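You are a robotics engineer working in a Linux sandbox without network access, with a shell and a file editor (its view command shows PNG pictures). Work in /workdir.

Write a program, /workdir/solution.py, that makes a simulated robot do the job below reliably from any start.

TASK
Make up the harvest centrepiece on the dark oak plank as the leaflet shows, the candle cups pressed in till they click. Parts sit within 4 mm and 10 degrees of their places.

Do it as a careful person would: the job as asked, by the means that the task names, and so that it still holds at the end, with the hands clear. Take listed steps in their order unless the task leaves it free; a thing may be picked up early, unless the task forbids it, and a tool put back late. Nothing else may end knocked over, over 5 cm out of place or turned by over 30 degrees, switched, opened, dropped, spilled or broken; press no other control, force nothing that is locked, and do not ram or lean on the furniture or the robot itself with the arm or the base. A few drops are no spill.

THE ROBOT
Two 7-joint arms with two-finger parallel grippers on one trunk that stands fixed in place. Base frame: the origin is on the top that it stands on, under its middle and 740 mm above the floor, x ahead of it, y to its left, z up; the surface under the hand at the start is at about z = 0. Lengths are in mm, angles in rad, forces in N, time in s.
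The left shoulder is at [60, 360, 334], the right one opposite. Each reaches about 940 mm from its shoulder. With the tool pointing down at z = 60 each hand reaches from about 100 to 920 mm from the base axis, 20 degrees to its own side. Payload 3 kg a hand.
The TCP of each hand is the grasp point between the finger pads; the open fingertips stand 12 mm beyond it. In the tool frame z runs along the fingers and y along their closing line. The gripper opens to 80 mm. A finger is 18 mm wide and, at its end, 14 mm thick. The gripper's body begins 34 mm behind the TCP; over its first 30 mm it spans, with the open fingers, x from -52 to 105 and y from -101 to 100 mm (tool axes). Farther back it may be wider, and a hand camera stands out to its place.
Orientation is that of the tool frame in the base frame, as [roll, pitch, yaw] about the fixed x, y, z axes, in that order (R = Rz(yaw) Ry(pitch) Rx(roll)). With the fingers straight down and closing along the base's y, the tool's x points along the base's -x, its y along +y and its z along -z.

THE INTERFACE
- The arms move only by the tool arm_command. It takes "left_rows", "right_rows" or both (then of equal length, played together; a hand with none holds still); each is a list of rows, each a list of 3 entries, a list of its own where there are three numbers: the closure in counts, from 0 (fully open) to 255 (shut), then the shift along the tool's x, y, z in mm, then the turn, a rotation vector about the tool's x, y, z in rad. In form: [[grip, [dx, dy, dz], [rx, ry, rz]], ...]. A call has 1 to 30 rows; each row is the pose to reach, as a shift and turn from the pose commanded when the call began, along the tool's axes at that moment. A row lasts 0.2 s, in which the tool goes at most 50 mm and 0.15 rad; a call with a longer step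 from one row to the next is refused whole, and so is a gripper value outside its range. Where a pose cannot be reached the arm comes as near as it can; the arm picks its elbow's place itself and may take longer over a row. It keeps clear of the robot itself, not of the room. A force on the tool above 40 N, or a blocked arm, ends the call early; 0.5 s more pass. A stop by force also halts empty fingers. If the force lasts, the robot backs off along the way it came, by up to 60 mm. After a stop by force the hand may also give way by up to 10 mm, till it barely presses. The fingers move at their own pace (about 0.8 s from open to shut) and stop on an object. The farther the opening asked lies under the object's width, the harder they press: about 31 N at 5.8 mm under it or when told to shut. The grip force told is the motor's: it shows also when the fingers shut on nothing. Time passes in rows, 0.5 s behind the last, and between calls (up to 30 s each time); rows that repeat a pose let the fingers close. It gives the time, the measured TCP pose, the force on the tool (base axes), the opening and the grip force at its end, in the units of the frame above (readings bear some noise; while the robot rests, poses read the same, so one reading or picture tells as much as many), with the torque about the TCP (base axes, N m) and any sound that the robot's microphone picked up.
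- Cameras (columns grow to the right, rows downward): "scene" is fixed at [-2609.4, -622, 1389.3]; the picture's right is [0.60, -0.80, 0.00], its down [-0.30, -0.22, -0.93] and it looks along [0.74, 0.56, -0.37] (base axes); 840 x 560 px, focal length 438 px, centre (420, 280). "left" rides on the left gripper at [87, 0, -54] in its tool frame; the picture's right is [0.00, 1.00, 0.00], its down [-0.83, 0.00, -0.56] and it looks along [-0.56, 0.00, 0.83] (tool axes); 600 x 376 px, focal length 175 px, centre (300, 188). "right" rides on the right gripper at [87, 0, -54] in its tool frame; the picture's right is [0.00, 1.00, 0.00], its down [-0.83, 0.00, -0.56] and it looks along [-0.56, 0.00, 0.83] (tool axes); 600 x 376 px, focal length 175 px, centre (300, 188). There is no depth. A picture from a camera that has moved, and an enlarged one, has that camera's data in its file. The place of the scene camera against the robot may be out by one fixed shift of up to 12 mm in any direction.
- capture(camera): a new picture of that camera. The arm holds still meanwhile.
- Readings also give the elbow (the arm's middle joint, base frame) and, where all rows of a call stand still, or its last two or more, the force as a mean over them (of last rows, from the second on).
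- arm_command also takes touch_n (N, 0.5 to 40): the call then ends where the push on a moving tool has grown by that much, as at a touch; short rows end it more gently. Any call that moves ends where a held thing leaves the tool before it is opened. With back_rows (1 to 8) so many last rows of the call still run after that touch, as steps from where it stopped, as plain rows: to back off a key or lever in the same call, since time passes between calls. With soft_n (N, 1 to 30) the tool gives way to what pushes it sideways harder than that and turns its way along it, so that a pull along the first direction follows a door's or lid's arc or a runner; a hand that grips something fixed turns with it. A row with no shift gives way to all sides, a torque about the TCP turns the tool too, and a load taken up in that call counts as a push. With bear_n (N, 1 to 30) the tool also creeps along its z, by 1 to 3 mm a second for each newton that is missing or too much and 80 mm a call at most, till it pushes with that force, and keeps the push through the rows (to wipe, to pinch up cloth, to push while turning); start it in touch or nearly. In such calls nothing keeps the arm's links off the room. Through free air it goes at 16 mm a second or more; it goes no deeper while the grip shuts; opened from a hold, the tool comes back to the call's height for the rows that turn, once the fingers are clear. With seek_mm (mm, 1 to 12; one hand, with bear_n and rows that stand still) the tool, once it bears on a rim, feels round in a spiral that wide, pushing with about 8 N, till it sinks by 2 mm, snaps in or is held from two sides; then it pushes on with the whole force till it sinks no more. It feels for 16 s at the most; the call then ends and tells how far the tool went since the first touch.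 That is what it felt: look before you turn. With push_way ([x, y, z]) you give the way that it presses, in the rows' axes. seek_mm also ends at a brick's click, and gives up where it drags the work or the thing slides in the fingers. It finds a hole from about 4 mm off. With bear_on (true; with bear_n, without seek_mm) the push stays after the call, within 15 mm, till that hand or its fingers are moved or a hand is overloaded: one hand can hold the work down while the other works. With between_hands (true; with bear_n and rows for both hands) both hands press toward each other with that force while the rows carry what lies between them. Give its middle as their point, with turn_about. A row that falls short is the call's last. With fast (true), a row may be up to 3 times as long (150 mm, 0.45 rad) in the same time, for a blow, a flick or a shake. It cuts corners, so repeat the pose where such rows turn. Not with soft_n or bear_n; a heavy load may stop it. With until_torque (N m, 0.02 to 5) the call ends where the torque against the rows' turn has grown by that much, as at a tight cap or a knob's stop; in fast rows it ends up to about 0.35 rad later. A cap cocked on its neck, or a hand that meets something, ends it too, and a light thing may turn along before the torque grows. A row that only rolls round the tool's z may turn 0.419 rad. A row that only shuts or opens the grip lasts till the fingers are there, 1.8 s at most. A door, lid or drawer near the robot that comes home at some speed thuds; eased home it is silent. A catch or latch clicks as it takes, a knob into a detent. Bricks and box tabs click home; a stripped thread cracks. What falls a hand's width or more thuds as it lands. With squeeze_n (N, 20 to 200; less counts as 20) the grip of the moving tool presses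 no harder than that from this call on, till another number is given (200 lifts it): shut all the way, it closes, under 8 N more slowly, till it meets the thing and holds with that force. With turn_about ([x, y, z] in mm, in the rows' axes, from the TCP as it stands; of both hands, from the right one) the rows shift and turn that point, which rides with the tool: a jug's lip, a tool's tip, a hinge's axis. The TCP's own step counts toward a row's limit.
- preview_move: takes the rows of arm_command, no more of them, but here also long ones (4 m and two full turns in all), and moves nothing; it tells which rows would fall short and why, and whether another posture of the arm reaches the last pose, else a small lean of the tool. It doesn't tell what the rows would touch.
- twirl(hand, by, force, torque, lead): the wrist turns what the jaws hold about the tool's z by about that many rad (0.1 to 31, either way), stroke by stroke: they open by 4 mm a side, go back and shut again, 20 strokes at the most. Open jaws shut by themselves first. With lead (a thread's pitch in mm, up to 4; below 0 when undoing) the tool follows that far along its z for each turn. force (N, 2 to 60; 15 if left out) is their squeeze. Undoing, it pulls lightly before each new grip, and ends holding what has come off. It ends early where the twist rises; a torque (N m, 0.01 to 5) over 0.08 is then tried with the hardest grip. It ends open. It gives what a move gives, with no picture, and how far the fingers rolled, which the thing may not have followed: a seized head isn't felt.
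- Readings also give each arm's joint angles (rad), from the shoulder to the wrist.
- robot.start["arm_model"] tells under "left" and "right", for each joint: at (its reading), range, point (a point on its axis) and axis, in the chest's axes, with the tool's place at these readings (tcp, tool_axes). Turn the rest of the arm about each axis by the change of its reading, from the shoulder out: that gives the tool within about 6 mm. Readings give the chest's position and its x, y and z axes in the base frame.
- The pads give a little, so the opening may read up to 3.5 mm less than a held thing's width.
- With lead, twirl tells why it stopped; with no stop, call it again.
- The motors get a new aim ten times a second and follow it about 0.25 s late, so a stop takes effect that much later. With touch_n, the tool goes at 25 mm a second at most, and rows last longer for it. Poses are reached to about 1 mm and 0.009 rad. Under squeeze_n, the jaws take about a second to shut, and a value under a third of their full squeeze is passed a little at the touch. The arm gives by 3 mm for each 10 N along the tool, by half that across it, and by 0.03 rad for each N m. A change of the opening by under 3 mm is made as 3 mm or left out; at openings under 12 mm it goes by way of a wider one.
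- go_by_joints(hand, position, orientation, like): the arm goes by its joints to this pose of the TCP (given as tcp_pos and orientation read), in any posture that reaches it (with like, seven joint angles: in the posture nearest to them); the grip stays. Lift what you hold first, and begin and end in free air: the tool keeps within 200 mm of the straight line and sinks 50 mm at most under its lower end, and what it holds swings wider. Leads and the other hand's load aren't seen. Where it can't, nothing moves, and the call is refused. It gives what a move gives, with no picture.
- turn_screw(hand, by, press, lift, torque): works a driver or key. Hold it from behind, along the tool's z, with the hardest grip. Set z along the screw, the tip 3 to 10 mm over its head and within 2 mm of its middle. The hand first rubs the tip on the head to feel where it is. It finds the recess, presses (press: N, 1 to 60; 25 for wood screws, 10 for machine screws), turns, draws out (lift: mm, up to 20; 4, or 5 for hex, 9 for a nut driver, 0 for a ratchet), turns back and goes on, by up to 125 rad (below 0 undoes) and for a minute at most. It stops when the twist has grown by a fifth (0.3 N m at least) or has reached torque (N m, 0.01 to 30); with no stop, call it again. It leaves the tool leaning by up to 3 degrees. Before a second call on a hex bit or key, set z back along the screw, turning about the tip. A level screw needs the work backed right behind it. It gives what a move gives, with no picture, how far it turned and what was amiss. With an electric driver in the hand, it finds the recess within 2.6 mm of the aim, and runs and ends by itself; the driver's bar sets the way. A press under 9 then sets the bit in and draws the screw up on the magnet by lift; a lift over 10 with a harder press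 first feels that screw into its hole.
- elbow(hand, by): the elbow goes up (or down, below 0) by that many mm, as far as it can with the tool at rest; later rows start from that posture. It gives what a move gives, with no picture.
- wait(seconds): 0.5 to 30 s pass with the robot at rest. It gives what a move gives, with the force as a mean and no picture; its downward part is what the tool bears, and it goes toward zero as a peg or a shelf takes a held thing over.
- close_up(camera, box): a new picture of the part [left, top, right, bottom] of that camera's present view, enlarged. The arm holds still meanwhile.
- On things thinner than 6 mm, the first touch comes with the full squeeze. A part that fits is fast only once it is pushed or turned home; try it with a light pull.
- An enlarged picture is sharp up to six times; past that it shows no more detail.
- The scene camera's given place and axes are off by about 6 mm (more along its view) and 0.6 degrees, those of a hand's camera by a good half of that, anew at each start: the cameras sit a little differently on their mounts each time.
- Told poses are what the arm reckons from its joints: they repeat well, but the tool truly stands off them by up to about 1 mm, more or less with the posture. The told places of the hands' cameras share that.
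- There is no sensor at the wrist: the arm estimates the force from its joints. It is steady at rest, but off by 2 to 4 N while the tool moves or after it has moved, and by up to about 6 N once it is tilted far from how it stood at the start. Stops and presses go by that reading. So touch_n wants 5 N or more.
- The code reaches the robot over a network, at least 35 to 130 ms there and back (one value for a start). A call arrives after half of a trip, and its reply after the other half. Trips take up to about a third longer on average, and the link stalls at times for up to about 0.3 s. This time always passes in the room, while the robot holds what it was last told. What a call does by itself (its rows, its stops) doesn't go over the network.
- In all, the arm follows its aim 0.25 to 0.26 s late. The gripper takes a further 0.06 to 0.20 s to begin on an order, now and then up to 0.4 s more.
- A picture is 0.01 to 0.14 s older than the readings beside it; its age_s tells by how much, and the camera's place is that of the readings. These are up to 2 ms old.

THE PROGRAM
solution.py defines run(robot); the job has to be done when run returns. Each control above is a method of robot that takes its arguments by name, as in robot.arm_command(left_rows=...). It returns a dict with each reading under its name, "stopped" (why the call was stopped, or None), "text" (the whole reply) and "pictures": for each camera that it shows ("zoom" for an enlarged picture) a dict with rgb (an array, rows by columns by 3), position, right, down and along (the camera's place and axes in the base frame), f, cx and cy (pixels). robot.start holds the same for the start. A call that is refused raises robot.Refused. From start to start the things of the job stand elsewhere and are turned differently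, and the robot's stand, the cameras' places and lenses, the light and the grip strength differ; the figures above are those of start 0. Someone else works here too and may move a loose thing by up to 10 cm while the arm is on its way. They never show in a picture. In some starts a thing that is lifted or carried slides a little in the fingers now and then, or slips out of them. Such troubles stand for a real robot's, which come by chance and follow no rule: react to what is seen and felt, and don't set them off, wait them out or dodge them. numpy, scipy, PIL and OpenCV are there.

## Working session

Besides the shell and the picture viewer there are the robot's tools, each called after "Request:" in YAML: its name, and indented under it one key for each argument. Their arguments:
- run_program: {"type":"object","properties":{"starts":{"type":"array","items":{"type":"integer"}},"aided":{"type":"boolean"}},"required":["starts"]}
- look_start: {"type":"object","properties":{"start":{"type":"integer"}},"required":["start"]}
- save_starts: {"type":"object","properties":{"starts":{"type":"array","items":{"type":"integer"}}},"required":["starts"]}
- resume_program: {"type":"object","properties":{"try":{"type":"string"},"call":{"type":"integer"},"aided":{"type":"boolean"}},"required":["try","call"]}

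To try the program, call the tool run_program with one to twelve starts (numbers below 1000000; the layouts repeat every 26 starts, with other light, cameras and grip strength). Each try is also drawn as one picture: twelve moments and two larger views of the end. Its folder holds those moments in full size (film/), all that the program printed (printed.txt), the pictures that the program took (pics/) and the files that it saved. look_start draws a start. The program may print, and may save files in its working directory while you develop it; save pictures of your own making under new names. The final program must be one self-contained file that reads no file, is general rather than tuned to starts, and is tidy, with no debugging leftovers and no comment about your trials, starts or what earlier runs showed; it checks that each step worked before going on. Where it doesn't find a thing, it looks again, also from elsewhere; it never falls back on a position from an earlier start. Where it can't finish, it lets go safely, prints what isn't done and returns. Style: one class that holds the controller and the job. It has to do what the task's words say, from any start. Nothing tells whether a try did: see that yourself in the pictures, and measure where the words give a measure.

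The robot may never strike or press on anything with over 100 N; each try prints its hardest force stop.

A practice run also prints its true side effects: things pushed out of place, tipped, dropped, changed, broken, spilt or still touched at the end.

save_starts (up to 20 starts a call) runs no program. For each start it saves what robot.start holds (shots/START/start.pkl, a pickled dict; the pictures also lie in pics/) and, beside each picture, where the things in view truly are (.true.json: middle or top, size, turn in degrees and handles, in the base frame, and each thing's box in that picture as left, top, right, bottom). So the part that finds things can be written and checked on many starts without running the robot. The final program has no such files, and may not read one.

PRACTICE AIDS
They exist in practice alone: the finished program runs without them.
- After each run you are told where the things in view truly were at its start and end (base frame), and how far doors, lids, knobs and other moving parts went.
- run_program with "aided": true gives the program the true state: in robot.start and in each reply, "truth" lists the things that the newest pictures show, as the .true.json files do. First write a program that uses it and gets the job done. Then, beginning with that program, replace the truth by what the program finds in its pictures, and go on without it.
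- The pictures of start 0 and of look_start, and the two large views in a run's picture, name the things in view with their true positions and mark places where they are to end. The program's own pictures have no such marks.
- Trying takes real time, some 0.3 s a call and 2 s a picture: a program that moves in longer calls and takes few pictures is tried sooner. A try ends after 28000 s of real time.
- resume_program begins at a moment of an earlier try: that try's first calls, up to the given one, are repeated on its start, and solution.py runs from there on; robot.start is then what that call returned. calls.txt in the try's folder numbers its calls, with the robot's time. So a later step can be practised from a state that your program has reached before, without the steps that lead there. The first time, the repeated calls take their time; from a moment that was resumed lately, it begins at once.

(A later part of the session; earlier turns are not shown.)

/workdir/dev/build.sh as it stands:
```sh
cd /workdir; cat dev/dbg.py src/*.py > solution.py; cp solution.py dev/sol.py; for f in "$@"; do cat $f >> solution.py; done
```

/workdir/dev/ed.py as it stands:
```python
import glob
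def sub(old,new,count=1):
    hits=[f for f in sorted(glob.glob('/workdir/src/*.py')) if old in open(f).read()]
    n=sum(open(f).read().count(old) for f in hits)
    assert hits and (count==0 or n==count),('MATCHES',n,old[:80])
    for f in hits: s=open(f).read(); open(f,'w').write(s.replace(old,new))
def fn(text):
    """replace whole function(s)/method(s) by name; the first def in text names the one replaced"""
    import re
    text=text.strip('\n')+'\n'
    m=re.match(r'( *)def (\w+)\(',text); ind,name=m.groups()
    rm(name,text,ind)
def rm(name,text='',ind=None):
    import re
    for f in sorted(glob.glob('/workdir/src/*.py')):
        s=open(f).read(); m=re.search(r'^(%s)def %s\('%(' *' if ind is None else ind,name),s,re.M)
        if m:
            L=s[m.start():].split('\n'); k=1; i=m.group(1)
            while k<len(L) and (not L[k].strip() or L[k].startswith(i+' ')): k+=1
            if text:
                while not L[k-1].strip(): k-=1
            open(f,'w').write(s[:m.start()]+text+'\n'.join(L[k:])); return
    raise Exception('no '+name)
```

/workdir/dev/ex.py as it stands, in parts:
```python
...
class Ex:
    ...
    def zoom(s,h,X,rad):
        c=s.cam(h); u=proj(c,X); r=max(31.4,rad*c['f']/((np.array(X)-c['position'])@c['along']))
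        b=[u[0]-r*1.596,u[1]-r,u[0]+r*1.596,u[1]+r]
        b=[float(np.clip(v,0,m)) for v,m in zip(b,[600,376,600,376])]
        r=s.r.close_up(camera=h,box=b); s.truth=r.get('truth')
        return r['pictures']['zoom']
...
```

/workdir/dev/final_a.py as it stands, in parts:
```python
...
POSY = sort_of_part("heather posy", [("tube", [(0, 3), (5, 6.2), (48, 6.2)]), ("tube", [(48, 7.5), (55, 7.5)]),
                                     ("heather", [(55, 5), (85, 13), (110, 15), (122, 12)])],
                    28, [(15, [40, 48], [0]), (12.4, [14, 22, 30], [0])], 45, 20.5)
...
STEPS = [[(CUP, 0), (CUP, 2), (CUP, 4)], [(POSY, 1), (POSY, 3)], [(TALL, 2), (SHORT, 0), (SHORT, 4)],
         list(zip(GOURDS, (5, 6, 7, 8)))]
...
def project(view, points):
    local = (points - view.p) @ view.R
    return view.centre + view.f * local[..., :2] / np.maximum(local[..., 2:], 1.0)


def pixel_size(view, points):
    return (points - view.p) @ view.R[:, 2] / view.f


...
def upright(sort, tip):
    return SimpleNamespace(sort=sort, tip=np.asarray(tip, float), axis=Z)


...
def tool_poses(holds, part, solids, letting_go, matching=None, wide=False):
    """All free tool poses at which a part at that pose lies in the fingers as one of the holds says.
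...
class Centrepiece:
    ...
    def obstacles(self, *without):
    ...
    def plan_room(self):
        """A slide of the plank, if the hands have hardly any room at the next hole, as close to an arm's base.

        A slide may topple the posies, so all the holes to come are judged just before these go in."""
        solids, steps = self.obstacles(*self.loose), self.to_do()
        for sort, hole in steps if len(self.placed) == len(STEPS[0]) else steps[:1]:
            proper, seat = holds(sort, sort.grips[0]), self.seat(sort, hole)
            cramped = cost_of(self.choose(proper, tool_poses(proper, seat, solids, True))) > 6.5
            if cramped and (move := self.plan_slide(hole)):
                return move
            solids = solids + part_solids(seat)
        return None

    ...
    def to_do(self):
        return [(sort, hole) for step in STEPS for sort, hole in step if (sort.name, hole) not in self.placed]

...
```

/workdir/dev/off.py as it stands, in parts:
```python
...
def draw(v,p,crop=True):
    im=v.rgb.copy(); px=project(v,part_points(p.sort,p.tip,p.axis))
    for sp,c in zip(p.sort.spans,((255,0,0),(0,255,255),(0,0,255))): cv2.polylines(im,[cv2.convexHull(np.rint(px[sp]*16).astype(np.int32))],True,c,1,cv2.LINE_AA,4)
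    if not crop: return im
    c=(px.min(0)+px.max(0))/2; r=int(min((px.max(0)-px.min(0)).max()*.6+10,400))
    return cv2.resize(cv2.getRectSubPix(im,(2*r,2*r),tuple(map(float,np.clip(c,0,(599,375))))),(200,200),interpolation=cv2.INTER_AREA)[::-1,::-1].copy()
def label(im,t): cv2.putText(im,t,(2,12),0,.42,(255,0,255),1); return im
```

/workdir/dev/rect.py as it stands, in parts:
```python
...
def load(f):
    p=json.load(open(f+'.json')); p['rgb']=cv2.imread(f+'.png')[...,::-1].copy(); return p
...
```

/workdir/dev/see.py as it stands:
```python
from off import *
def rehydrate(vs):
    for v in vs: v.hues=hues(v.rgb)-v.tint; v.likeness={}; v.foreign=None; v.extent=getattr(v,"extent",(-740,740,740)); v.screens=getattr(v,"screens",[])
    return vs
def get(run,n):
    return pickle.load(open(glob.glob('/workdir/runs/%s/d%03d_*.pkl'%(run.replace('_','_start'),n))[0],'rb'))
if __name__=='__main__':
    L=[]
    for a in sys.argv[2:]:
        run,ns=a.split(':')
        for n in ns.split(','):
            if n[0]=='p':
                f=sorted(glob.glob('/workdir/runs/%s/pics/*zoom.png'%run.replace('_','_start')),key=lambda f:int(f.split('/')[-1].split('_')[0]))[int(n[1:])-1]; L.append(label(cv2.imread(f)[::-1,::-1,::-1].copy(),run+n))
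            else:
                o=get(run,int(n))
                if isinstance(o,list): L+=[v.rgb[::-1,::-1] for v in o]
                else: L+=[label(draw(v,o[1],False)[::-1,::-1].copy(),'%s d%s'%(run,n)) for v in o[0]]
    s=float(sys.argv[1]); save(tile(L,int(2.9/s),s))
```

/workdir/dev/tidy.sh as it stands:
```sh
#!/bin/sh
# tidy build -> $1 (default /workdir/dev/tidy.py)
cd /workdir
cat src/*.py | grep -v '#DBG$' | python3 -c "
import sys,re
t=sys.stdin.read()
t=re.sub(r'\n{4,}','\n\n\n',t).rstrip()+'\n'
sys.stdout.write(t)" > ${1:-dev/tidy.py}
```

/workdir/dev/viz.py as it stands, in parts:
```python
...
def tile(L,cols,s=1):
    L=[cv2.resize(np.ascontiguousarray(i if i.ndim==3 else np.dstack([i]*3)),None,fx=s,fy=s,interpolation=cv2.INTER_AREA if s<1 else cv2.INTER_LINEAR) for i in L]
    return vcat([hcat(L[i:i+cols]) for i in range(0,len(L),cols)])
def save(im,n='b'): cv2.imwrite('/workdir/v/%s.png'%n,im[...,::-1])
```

View /workdir/v/b.png

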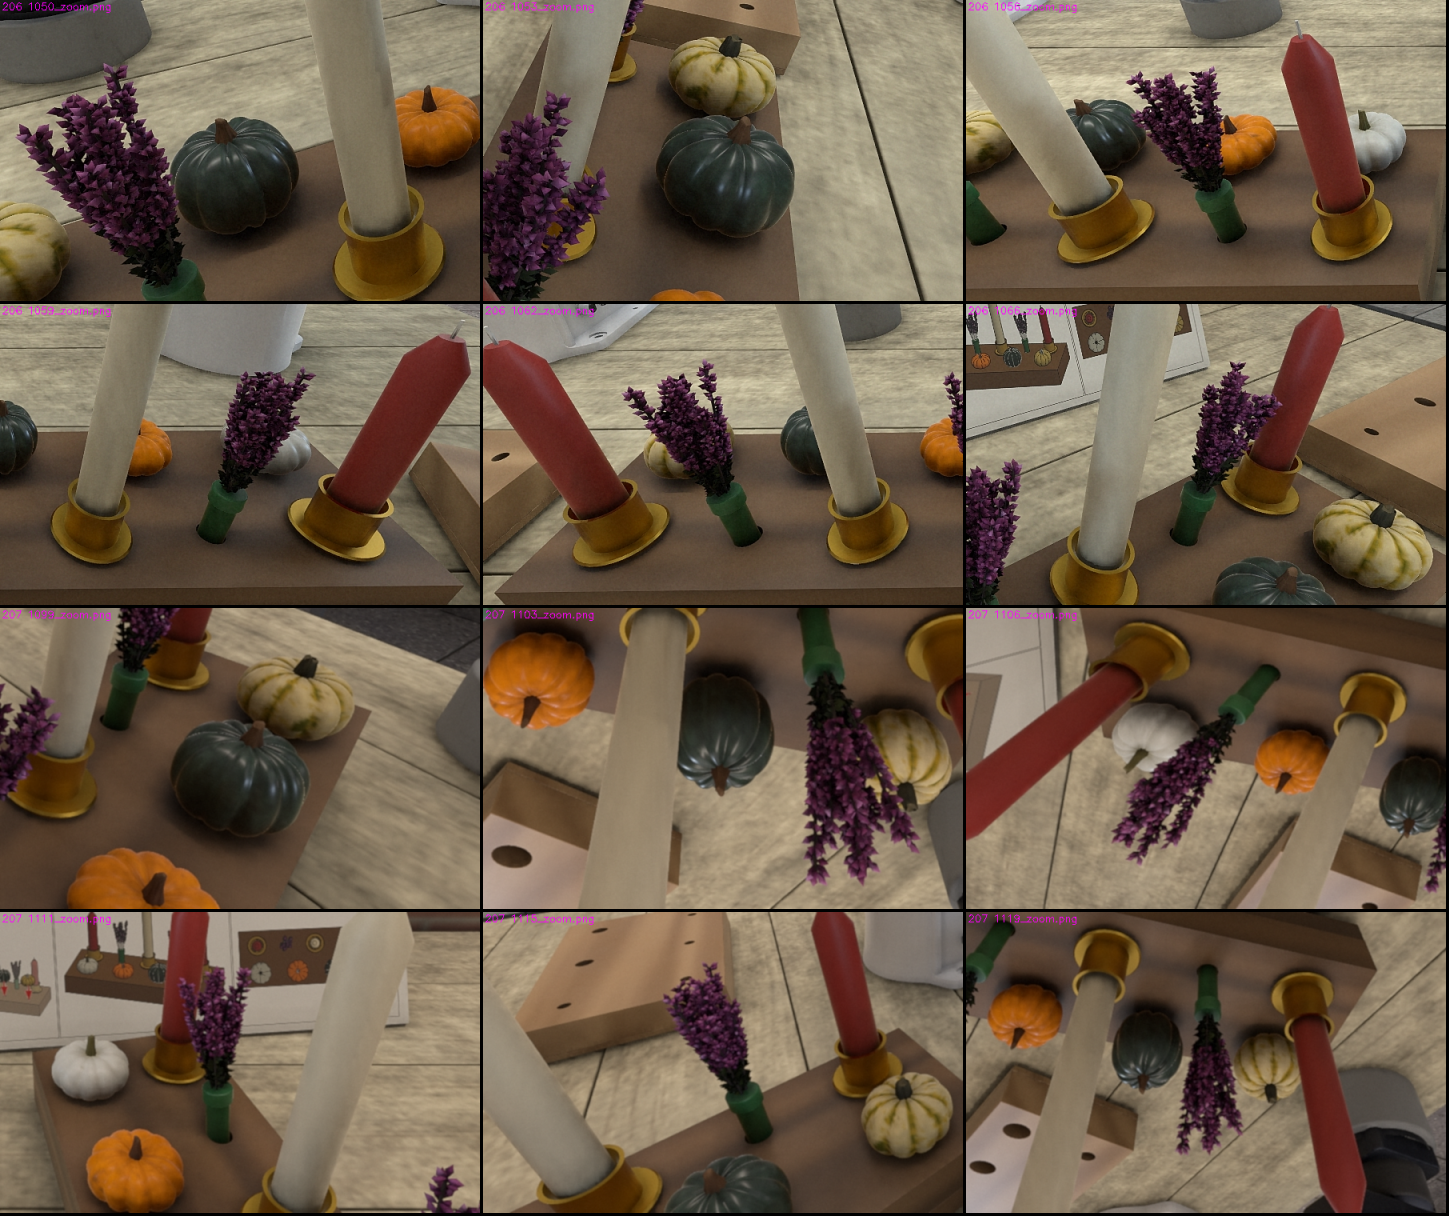

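```bash
cd /workdir && cat src/25_camera.py src/32_parts.py; cat dev/off.py; cat runs/093_start207/pics/1111_zoom.json
```

```text
# ---------------------------------------------------------------- pictures and colours

CAMERA_AT = np.array([87.0, 0, -54])
CAMERA_AXES = rot(1, -0.598) @ rot(2, np.pi / 2)
PICTURE = np.array([600.0, 376.0])
CLEAR_VIEW = (108, 0, 492, 240)

# Each colour as margins that must all be positive, in the logs of red/green (a), green/blue (b)
# and green (v), all taken against those of the bench top.
COLOURS = {
    "bench": lambda a, b, v: (0.05 - abs(a), 0.055 - abs(b - 0.01)),
    "wood": lambda a, b, v: (a - 0.06, 0.3 - a, 0.32 - b, b + 0.1, a - b + 0.07),
    "oak": lambda a, b, v: (a - 0.06, 0.22 - a, b + 0.1, a - b - 0.075),
    "paper": lambda a, b, v: (-0.05 - b, b + 0.25, 0.02 - a, a + 0.15),
    "pick": lambda a, b, v: (a - 0.04, 0.29 - a, b - 0.06, 0.38 - b, b - 1.1 * a + 0.015, 1.5 * a - b + 0.05,
                             (v + 0.65 + 2.5 * b) / 20),
    "stalk": lambda a, b, v: (np.maximum(a + b - 0.2, (-1 - v) / 10), 0.5 - b, a + 0.08, (-0.3 - v) / 10),
    "brass": lambda a, b, v: ((b - 0.3) / 4,
                              np.maximum(np.minimum(a - 0.03 - 0.13 * b, 0.18 + 0.13 * b - 0.1 * v - a), 0.004)),
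    "orange": lambda a, b, v: ((b - 0.33) / 4, a - 0.18, np.maximum(a - 0.25 - 0.08 * b, 0.004)),
    "striped": lambda a, b, v: (b - 0.07, b - a - 0.04, np.maximum(0.06 + 0.12 * b - a, -0.002), a + 0.08),
    "white": lambda a, b, v: (-0.035 - b, b + 0.22, 0.01 - a, a + 0.12, (v + 0.5) / 10),
    "green": lambda a, b, v: (0.5 * b - 0.06 - a, a + 0.33, 0.25 - b, (-0.2 - v - 3 * np.maximum(b, 0)) / 10),
    "red": lambda a, b, v: ((a - 0.38) / 4, (0.25 - abs(b)) / 3),
    "cream": lambda a, b, v: (0.06 - abs(a - 0.005), 0.075 - abs(b)),
    "tube": lambda a, b, v: ((-0.22 - a) / 3, b + 0.03),
    "heather": lambda a, b, v: (np.maximum(np.minimum(a - 0.1, -0.15 - b), np.minimum(-0.07 - a, 0.012)) / 2,),
}


def camera_on(p, R):
    return SimpleNamespace(p=p + R @ CAMERA_AT, R=R @ CAMERA_AXES, f=174.7, centre=PICTURE / 2)


def remount(view, error):
    """Correct a picture's told camera pose by the error of that camera's mount."""
    p, R = view.told
    view.p, view.R = p + R @ error[:3], R @ turn(error[3:])
    return view


def project(view, points):
    local = (points - view.p) @ view.R
    return view.centre + view.f * local[..., :2] / np.maximum(local[..., 2:], 1.0)


def pixel_size(view, points):
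    return (points - view.p) @ view.R[:, 2] / view.f


def in_clear_view(camera, point, border=0):
    column, row = project(camera, point)
    return bool(CLEAR_VIEW[0] + border < column < CLEAR_VIEW[2] - border and border < row < CLEAR_VIEW[3] - border)


def sample(view, image, points):
    """What an image of this view shows at a grid of points, and where the view covers them."""
    pixels = project(view, points).astype(np.float32)
    seen = ((pixels >= 0) & (pixels <= np.array(image.shape[1::-1]) - 1)).all(-1)
    seen &= (points - view.p) @ view.R[:, 2] > 5
    return cv2.remap(image, pixels, None, cv2.INTER_LINEAR, borderMode=cv2.BORDER_REPLICATE), seen


def grid(xs, ys, z=0.0):
    x, y = np.meshgrid(xs, ys, indexing="ij")
    return np.stack([x, y, np.full(x.shape, float(z))], -1)


def hues(rgb):
    red, green, blue = cv2.split(np.log(cv2.GaussianBlur(rgb.astype(np.float32), (0, 0), 1) + 6))
    return np.array([red - green, green - blue, green])


def smoothness(view):
    """Positive where the picture is plain in some direction, unlike the bench's grain."""
    down, across = np.gradient(cv2.GaussianBlur(view.hues[2], (0, 0), 0.7))
    rough = np.inf
    for angle in np.linspace(0, np.pi, 24, endpoint=False):
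        c, s = float(np.cos(angle)), float(np.sin(angle))
        line = cv2.line(np.zeros((25, 25), np.float32), (round(12 - 12 * c), round(12 - 12 * s)),
                        (round(12 + 12 * c), round(12 + 12 * s)), 1)
        line /= line.sum()
        slope = c * across + s * down
        rough = np.minimum(rough, cv2.filter2D(np.abs(slope - cv2.filter2D(slope, -1, line)), -1, line))
    grain = np.median(rough[likeness(view, "bench") >= min(0, likeness(view, "bench").max())])
    return np.clip(5 * (0.75 - cv2.GaussianBlur(rough, (0, 0), 1.5) / grain), -1, 1)


def likeness(view, colour):
    """From -1 to 1, how much each pixel has that colour."""
    if colour not in view.likeness:
        view.likeness[colour] = np.clip(np.minimum.reduce(COLOURS[colour](*view.hues)) / 0.015, -1, 1)
    return view.likeness[colour]


def fill(image, pixels, value=1):
    outline = cv2.convexHull(np.rint(np.clip(pixels, -4000, 4000) * 16).astype(np.int32))
    return cv2.fillConvexPoly(image, outline, value, cv2.LINE_8, 4)


def silhouette(view, hulls=(), balls=()):
    """The pixels covered by convex sets of points and by balls."""
    image = np.zeros(view.rgb.shape[:2], np.uint8)
    ring = rot(2, np.linspace(0, 2 * np.pi, 16, endpoint=False)) @ X
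    discs = [ball[:3] + ball[3] * ring @ frame_along(unit(ball[:3] - view.p)).T for ball in balls]
    for points in [*hulls, *discs]:
        if (pixel_size(view, points) > 0).mean() > 0.6:
            fill(image, project(view, points))
    return image > 0


def over_bench(view):
    """The pixels that look down on the robot's own bench."""
    rows, columns = np.indices(view.rgb.shape[:2])
    rays = np.dstack([columns - view.centre[0], rows - view.centre[1], view.f + 0 * rows]) @ view.R.T
    x, y, _ = np.moveaxis(view.p + rays * view.p[2] / np.maximum(-rays[..., 2:], 1e-3), -1, 0)
    right, left, depth = view.extent
    return (x < depth - 20) & (right + 10 < y) & (y < left - 10)


def evidence(view, colour, known=(), aloft=False):
    """What each pixel says for or against a thing of that colour, other than the known parts.

    What may hide the thing says little, as the boards may unless it is aloft. So do the leaflet, the robot
    and the room beyond the bench, which share some colours with the parts."""
    like = likeness(view, colour)
    if colour == "cream":
        view.plain = smoothness(view) if view.plain is None else view.plain
        like = np.where(silhouette(view, view.boards), like, np.minimum(like, 0.6 * view.plain))
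    if colour in ("white", "heather") or colour == "green" and not aloft:
        if view.foreign is None:
            view.foreign = silhouette(view, view.furniture, view.robot) | ~over_bench(view)
        like = np.where(view.foreign, np.minimum(like, 0.15 * (colour != "heather")), like)
    if known:
        taken = silhouette(view, [part_points(part.sort, part.tip, part.axis) for part in known])
        like = np.where(taken, np.minimum(like, 0.15), like)
    backdrop = likeness(view, "wood" if colour == "cream" else "bench") > 0
    if aloft:
        backdrop |= likeness(view, "wood") > 0
    elif colour == "green":
        backdrop &= view.hues[2] > -1.2
    like = np.where((like < 0) & ~backdrop, 0.4 * like, like)
    return np.where(silhouette(view, view.screens), 0.15 * like, like)


# ---------------------------------------------------------------- seeing the parts

def directions(count):
    k = np.arange(count)
    height = 1 - 2 * k / (count - 1)
    return np.column_stack([np.sqrt(1 - height ** 2) * np.cos(2.39996 * k),
                            np.sqrt(1 - height ** 2) * np.sin(2.39996 * k), height])


def veil(view, point):
    """The pixels in which the other hand is nearer than a point."""
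    palm, reach = view.robot[-len(PALM):], norm(point - view.p)
    return silhouette(view, [finger for finger in view.fingers if norm(finger.mean(0) - view.p) < reach - 8],
                      palm[norm(palm[:, :3] - view.p, axis=1) < reach])


def matcher(sort, views, near, detail, known=(), floor=-np.inf):
    """A function that tells how many mm² of the pictures speak for a part's pose, and how many it covers.

    What is below the floor sticks in a hole and doesn't show, nor does what is behind the other hand."""
    layers, aloft = [], near[2] > 55
    for view in views:
        scale, least = min(1.0, pixel_size(view, near) / detail), np.where(veil(view, near), -0.05, -1)
        maps = {colour: cv2.resize(np.maximum(evidence(view, colour, known, aloft), least), None, fx=scale, fy=scale,
                                   interpolation=cv2.INTER_AREA) for colour in dict(sort.pieces)}
        maps = [maps[colour] for colour, _ in sort.pieces]
        if sort is CUP and aloft:
            maps[0] = np.minimum(maps[0], 4 * maps[0])  # the small stem's outline counts for more
        layers.append((view, scale, maps, (pixel_size(view, near) / scale) ** 2))
    weights = [{"pick": 3, "stalk": 1.5, "heather": 0.4 * (near[2] < 80)}.get(colour, 1) for colour, _ in sort.pieces]

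    def match(tip, axis):
        points = np.maximum(part_points(sort, tip, axis), (-np.inf, -np.inf, floor))
        total = covered = 0.0
        for view, scale, maps, area in layers:
            pixels = (project(view, points) + 0.5) * scale - 0.5
            left, top, wide, high = cv2.boundingRect(pixels.astype(np.float32))
            window = np.s_[max(top, 0):max(top + high + 1, 0), max(left, 0):max(left + wide + 1, 0)]
            label = np.zeros(maps[0][window].shape, np.uint8)
            if not label.size:
                continue
            pixels -= max(left, 0), max(top, 0)
            for k in range(len(maps))[::1 if axis @ (view.p - near) > 0 else -1]:
                fill(label, pixels[sort.spans[k]], k + 1)
            for k, image in enumerate(maps):
                inside = image[window][label == k + 1]
                total += weights[k] * area * inside.sum()
                covered += weights[k] * area * inside.size
        return total / len(views), covered / len(views)

    return match


def showing(views, point):
    return [view for view in views if sample(view, view.hues[0], point[None, None])[1].all()]


def agreement(part, views, floor):
    """From -1 to 1, how well the pictures show a part at its noted pose."""
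    if not views:
        return 0.0
    total, covered = matcher(part.sort, views, middle_of(part), 0.8, floor=floor)(part.tip, part.axis)
    return total / max(covered, 1)


def tip_shows(view, part):
    """Whether a picture shows a part's tip where its pose has it."""
    like = cv2.blur(likeness(view, part.sort.pieces[0][0]), (5, 5))
    values, seen = sample(view, like, part.tip + np.outer(np.arange(2, 12), part.axis)[None])
    return seen.all() and values.mean() > -0.4


def offset_in(view, part):
    """How far to the side of its noted pose one picture shows a part, and how well it fits there."""
    match = matcher(part.sort, [view], middle_of(part), 0.7, floor=socket_level(part))
    across = frame_along(unit(middle_of(part) - view.p))[:, :2]
    aside = across @ climb(lambda x: match(part.tip + across @ x, part.axis)[0] - 5 * norm(x), (0, 0), (6, 6), 8)
    total, covered = match(part.tip + aside, part.axis)
    return norm(aside), total / max(covered, 1)


def refine(sort, match, middle, axis, spread, rounds, doubt=lambda tip, axis: 0):
    """The best pose near a guess; doubt(tip, axis) weighs against unlikely poses."""
    frame, lever = frame_along(axis), sort.length / 3

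    def pose(x):
        along = unit(frame @ (x[3], x[4], lever))
        return middle + x[:3] - sort.middle * along, along

    tip, axis = pose(climb(lambda x: match(*pose(x))[0] - doubt(*pose(x)), np.zeros(5), [spread] * 5, rounds))
    total, covered = match(tip, axis)
    return SimpleNamespace(sort=sort, tip=tip, axis=axis, score=total - doubt(tip, axis), fit=total / max(covered, 1))


def trued(posy, views, floor=-np.inf):
    """A posy's pose made exact by the straight edges of its tube and, where that shows, by the tube's end."""
    heights, across = np.arange(-10, 46, 0.5), np.arange(-11, 11.05, 0.1)
    frame, line = frame_along(posy.axis), posy.tip + np.outer(heights, posy.axis)
    sides, lines, ends = [], [], []
    for view in views:
        sight = unit(posy.tip - view.p)
        side = np.cross(posy.axis, sight)
        points = line[:, None] + np.outer(across, unit(side))
        (strip, seen), (a, b, _) = sample(view, view.rgb.astype(np.float32), points), view.hues
        green_width = 0.1 * (seen & (sample(view, np.maximum(a, a - b), points)[0] < -0.07)).sum(1)
        edges = norm(np.gradient(cv2.GaussianBlur(strip, (0, 0), 2, sigmaY=0.7), axis=1), axis=2)
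        whole = (np.abs(green_width - 11.2) < 2) & (heights > 7) & (line[:, 2] > floor + 3)
        if whole.sum() < 24:
            return posy
        middles = across[61:-61][(edges[whole, :-122] * edges[whole, 122:]).argmax(1)]
        sides.append(unit(side) @ frame[:, :2])
        lines.append(siegelslopes(middles, heights[whole])[:2])
        ends.append(heights[(green_width > 2.5).argmax()] + 2 + 2 * abs(sight @ posy.axis) / norm(side))
    lean, aside = np.linalg.lstsq(np.array(sides), np.array(lines), rcond=0.15)[0].T
    along = np.mean(ends) * (np.ptp(ends) < 2 and posy.tip[2] > floor)
    trued.last = whole.sum(), 0, np.round(ends, 1)  #DBG
    return SimpleNamespace(**vars(posy) | {"tip": posy.tip + frame @ (*aside, along), "axis": unit(frame @ (*lean, 1))})


def find_pose(sort, views, near, detail=0.4, known=()):
    """How a loose part lies, from pictures of it from several sides."""
    def doubt(tip, axis):
        lowest = part_points(sort, tip, axis)[:, 2].min()
        return 30 * max(-2 - lowest, lowest - 60, 0) + 8 * min(abs(lowest), 4)

    rough = matcher(sort, views, near, max(detail, 1.0), known)
    found = [SimpleNamespace(sort=sort, tip=near - sort.middle * Z, axis=Z, score=-np.inf)]
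    for count, spread in ((100, 6), (350, 3)):
        middle, axes = middle_of(found[0]), directions(count)
        scores = np.array([rough(middle - sort.middle * axis, axis)[0] for axis in axes])
        for _ in range(4):
            axis = axes[scores.argmax()]
            scores[degrees_between(axes, axis) < 45] = -np.inf
            found += [refine(sort, rough, middle, way * axis, spread, 8, doubt) for way in (1, -1)]
        found.sort(key=lambda part: -part.score)
    fine = matcher(sort, views, near, detail, known)
    rival = next((part for part in found if degrees_between(part.axis, found[0].axis) > 30), found[0])
    return max((refine(sort, fine, middle_of(part), part.axis, 1.5, 12, doubt) for part in (found[0], rival)),
               key=lambda part: part.score)


def spot(sort, views, xs, ys, known):
    """Places where the pictures agree on a patch of the part's colour, the clearest first."""
    colour, profile = next(piece for piece in sort.pieces if piece[1][-1][0] > sort.middle)
    radius = max(r for _, r in profile) / (xs[1] - xs[0])
    maps = [np.maximum(evidence(view, colour, known), 0) for view in views]
    levels = np.arange(8, 76, 9)
    votes = [overhead(views, maps, grid(xs, ys, z)) for z in levels]
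    votes = np.array([cv2.GaussianBlur(vote, (0, 0), 0.5 * radius) - cv2.GaussianBlur(vote, (0, 0), 2.5 * radius)
                      for vote in votes])
    places = []
    while len(places) < 3 and votes.max() > 0.15:
        k, i, j = np.unravel_index(votes.argmax(), votes.shape)
        places.append(np.array([xs[i], ys[j], levels[k]], float))
        spot.last = getattr(spot, "last", [])[:len(places) - 1] + [votes.max()]  #DBG
        votes[:, norm(grid(xs - xs[i], ys - ys[j]), axis=-1) < 28] = 0
    return places


import os; os.environ['OMP_NUM_THREADS']='1'; os.environ['OPENBLAS_NUM_THREADS']='1'
from sol import *; from viz import *
import glob
cv2.setNumThreads(1)
SORTS={s.name:s for s in [CUP,POSY,TALL,SHORT]+GOURDS}
def load(f):
    d=pickle.load(open(f,'rb')); n=len(d['S'])//2
    tint={h:np.median(hues(d['S'][i].rgb),(1,2),keepdims=True) for h,i in (('left',n-1),('right',-1))}
    B={};paper=[]
    for t in d['T']:
        nm=t['name'].replace('oak ',''); ce=np.array(t['centre']); a=np.radians(t['yaw'])
        if nm in BOARDS: B[nm]=np.array([ce[0],ce[1],a])
        elif 'leaflet' in nm: a+=np.pi/2; d['leaflet']=np.array([ce[0]-96*np.cos(a),ce[1]-96*np.sin(a),a]); paper=leaflet_solids(d['leaflet'])
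    d['B']=B
    for v in d['S']+d['C']+[v for _,vs in d['V'] for v in vs]:
        v.hues=hues(v.rgb)-tint[v.hand]; v.likeness={}; v.boards=[board_solid(*x) for x in B.items()]; v.paper=paper
        v.robot=np.vstack([link_balls(h,REST)[:6] for h in HANDS])
    return d
def draw(v,p,crop=True):
    im=v.rgb.copy(); px=project(v,part_points(p.sort,p.tip,p.axis))
    for sp,c in zip(p.sort.spans,((255,0,0),(0,255,255),(0,0,255))): cv2.polylines(im,[cv2.convexHull(np.rint(px[sp]*16).astype(np.int32))],True,c,1,cv2.LINE_AA,4)
    if not crop: return im
    c=(px.min(0)+px.max(0))/2; r=int(min((px.max(0)-px.min(0)).max()*.6+10,400))
    return cv2.resize(cv2.getRectSubPix(im,(2*r,2*r),tuple(map(float,np.clip(c,0,(599,375))))),(200,200),interpolation=cv2.INTER_AREA)[::-1,::-1].copy()
def label(im,t): cv2.putText(im,t,(2,12),0,.42,(255,0,255),1); return im
{"position": [139.8, -4.0, 257.4], "right": [-0.0015, 1.0, 0.0013], "down": [0.5115, -0.0003, 0.8593], "along": [0.8593, 0.002, -0.5115], "f": 667.4, "cx": 505.6, "cy": 243.4, "age_s": 0.033}
```

```bash
cd /workdir/dev && cat > t_when7.py <<'E'
from see import *
import json
def pic(f):
    j=json.load(open(f[:-3]+'json')); rgb=cv2.imread(f)[:,:,::-1].copy()
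    R=Rotation.from_matrix(np.column_stack([j['right'],j['down'],j['along']])).as_matrix()
    return SimpleNamespace(rgb=rgb,p=np.array(j['position']),R=R,f=j['f'],centre=np.array([j['cx'],j['cy']])-.5,name=f.split('/')[-1][:-9])
if __name__=='__main__':
    fs=sorted(glob.glob('/workdir/runs/093_start207/pics/*zoom.png'),key=lambda f:int(f.split('/')[-1].split('_')[0]))
    P=upright(POSY,(363,-84.5,20.5)); L=[]
    for f in fs:
        v=pic(f); px=project(v,P.tip+np.outer((25,70),Z))
        if int(v.name)>300 and (px>0).all() and (px<(600,376)).all() and 0<pixel_size(v,P.tip)<.9:
            L.append(label(draw(v,P),v.name))
    print(len(L)); save(tile(L,7,1))
E
python3 t_when7.py
```

```text
22
```

View /workdir/v/b.png

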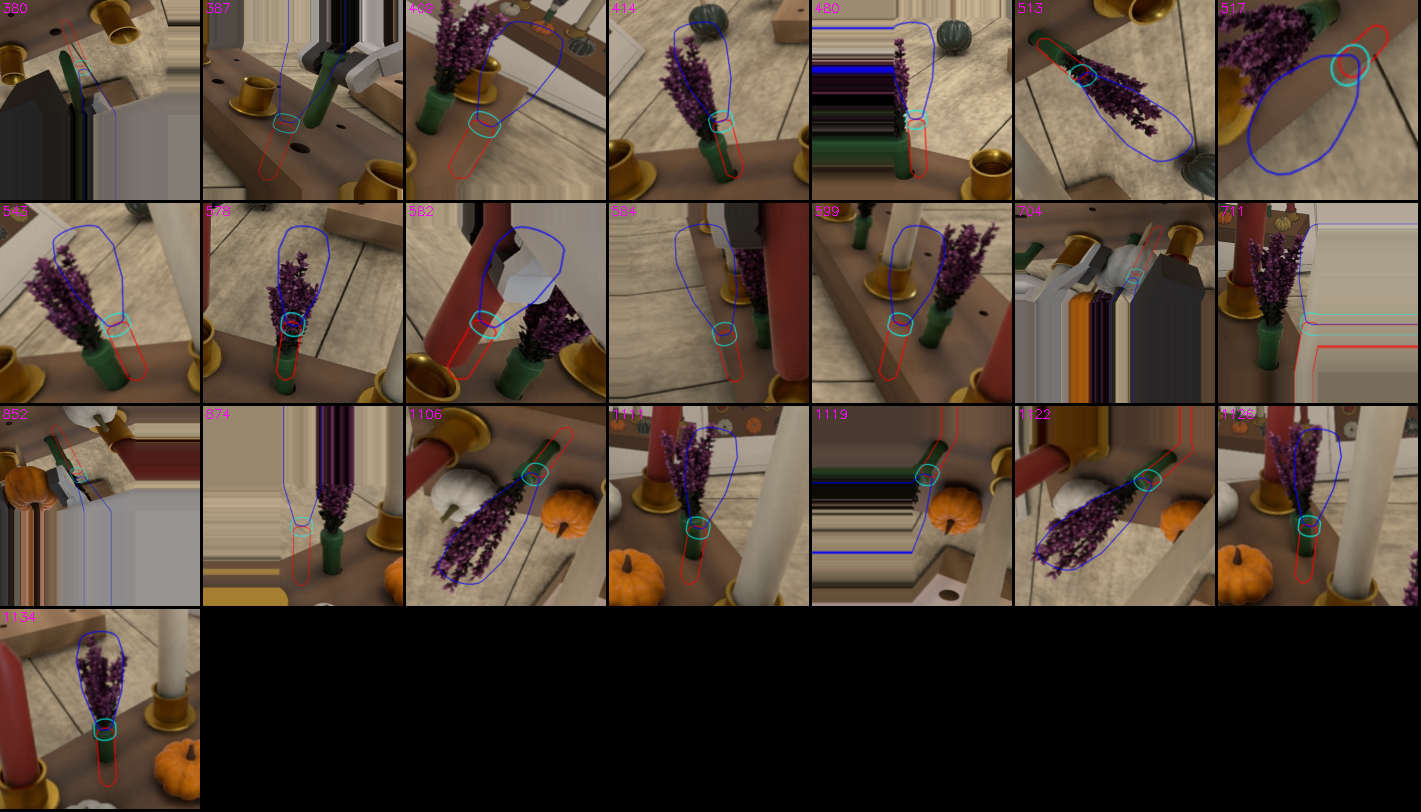

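```bash
cd /workdir && grep -l "cramped" runs/*/log.txt | while read f; do echo $f $(grep -E "cramped|=====|shove " $f | grep -B1 -E "cramped|shove " | sed -E 's/\[ *[0-9]+\] //; s/ t [0-9.]+ cpu.*//; s/===== //; s/shove (left|right).*/SHOVE/' | tr '\n' ';' | cut -c1-200); done | tail -32; for d in runs/*_start{25,51,77,103,129}; do [ -f $d/log.txt ] && echo $d $(grep -E "over [LRN]" $d/log.txt | awk '{for(i=1;i<=NF;i++) if($i=="over") print $(i+1)}' | cut -d/ -f1,2 | tr '\n' ' '); done
```

```text
runs/078_start106/log.txt heather posy 1;cramped 5;SHOVE;
runs/078_start114/log.txt heather posy 1;cramped 5;SHOVE;
runs/078_start115/log.txt heather posy 1;cramped 5;SHOVE;heather posy 1;cramped 5;SHOVE;
runs/078_start116/log.txt heather posy 1;cramped 5;SHOVE;
runs/081_start132/log.txt heather posy 1;cramped 5;SHOVE;heather posy 1;cramped 5;SHOVE;
runs/081_start140/log.txt heather posy 1;cramped 5;SHOVE;
runs/081_start141/log.txt heather posy 1;cramped 5;SHOVE;--;heather posy 1;cramped 5;SHOVE;
runs/089_start142/log.txt heather posy 1;cramped 5;SHOVE;
runs/089_start158/log.txt heather posy 1;cramped 5;SHOVE;
runs/089_start166/log.txt heather posy 1;cramped 5;SHOVE;
runs/089_start167/log.txt heather posy 1;cramped 5;SHOVE;
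runs/089_start168/log.txt heather posy 1;cramped 5;SHOVE;
runs/027_start51 L1/l16 L2/l32 L2/l40 L2/l42 R2/l48 R6/l72 R1/l8 R0/l8 R2/l8 R2/l16 L4/l24 R2/l32 R4/l24
runs/051_start77 L2/l16 L2/l24 L2/l40 L2/l41 R2/l48 R7/l72 R1/l8 R0/l8 R2/l8 R2/l16 L3/l24 R3/l48 R6/l0
runs/081_start129 L2/l16 L2/l32 L2/l40 R2/l48 R7/l72 R2/l48 R1/l8 R1/l8 R2/l8 R2/l16 L4/l24 R3/l48 R6/l0
```

```bash
cd /workdir && python3 - <<'E'
import sys; sys.path.insert(0,'/workdir/dev')
from ed import *
sub('''        A slide may topple the posies, so all the holes to come are judged just before these go in."""
        solids, steps = self.obstacles(*self.loose), self.to_do()
''','''        A slide may topple the posies, so all the holes to come are judged just before these go in,
        and later it is the last resort."""
        solids, steps = self.obstacles(*self.loose), self.to_do()
        bearable = 6.5 if len(self.placed) <= len(STEPS[0]) else 13
''',1)
sub("tool_poses(proper, seat, solids, True))) > 6.5","tool_poses(proper, seat, solids, True))) > bearable",1)
E
sh dev/build.sh; sh dev/tidy.sh solution.py && python3 dev/lint.py solution.py; diff solution.py dev/final_a.py; cp solution.py dev/final_b.py
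```

```text
unused method __init__
unused top run
unused local check_seat axis
undefined trouble
1953 lines
1572,1573c1572
<         A slide may topple the posies, so all the holes to come are judged just before these go in,
<         and later it is the last resort."""
---
>         A slide may topple the posies, so all the holes to come are judged just before these go in."""
1575d1573
<         bearable = 6.5 if len(self.placed) <= len(STEPS[0]) else 13
1578c1576
<             cramped = cost_of(self.choose(proper, tool_poses(proper, seat, solids, True))) > bearable
---
>             cramped = cost_of(self.choose(proper, tool_poses(proper, seat, solids, True))) > 6.5
```

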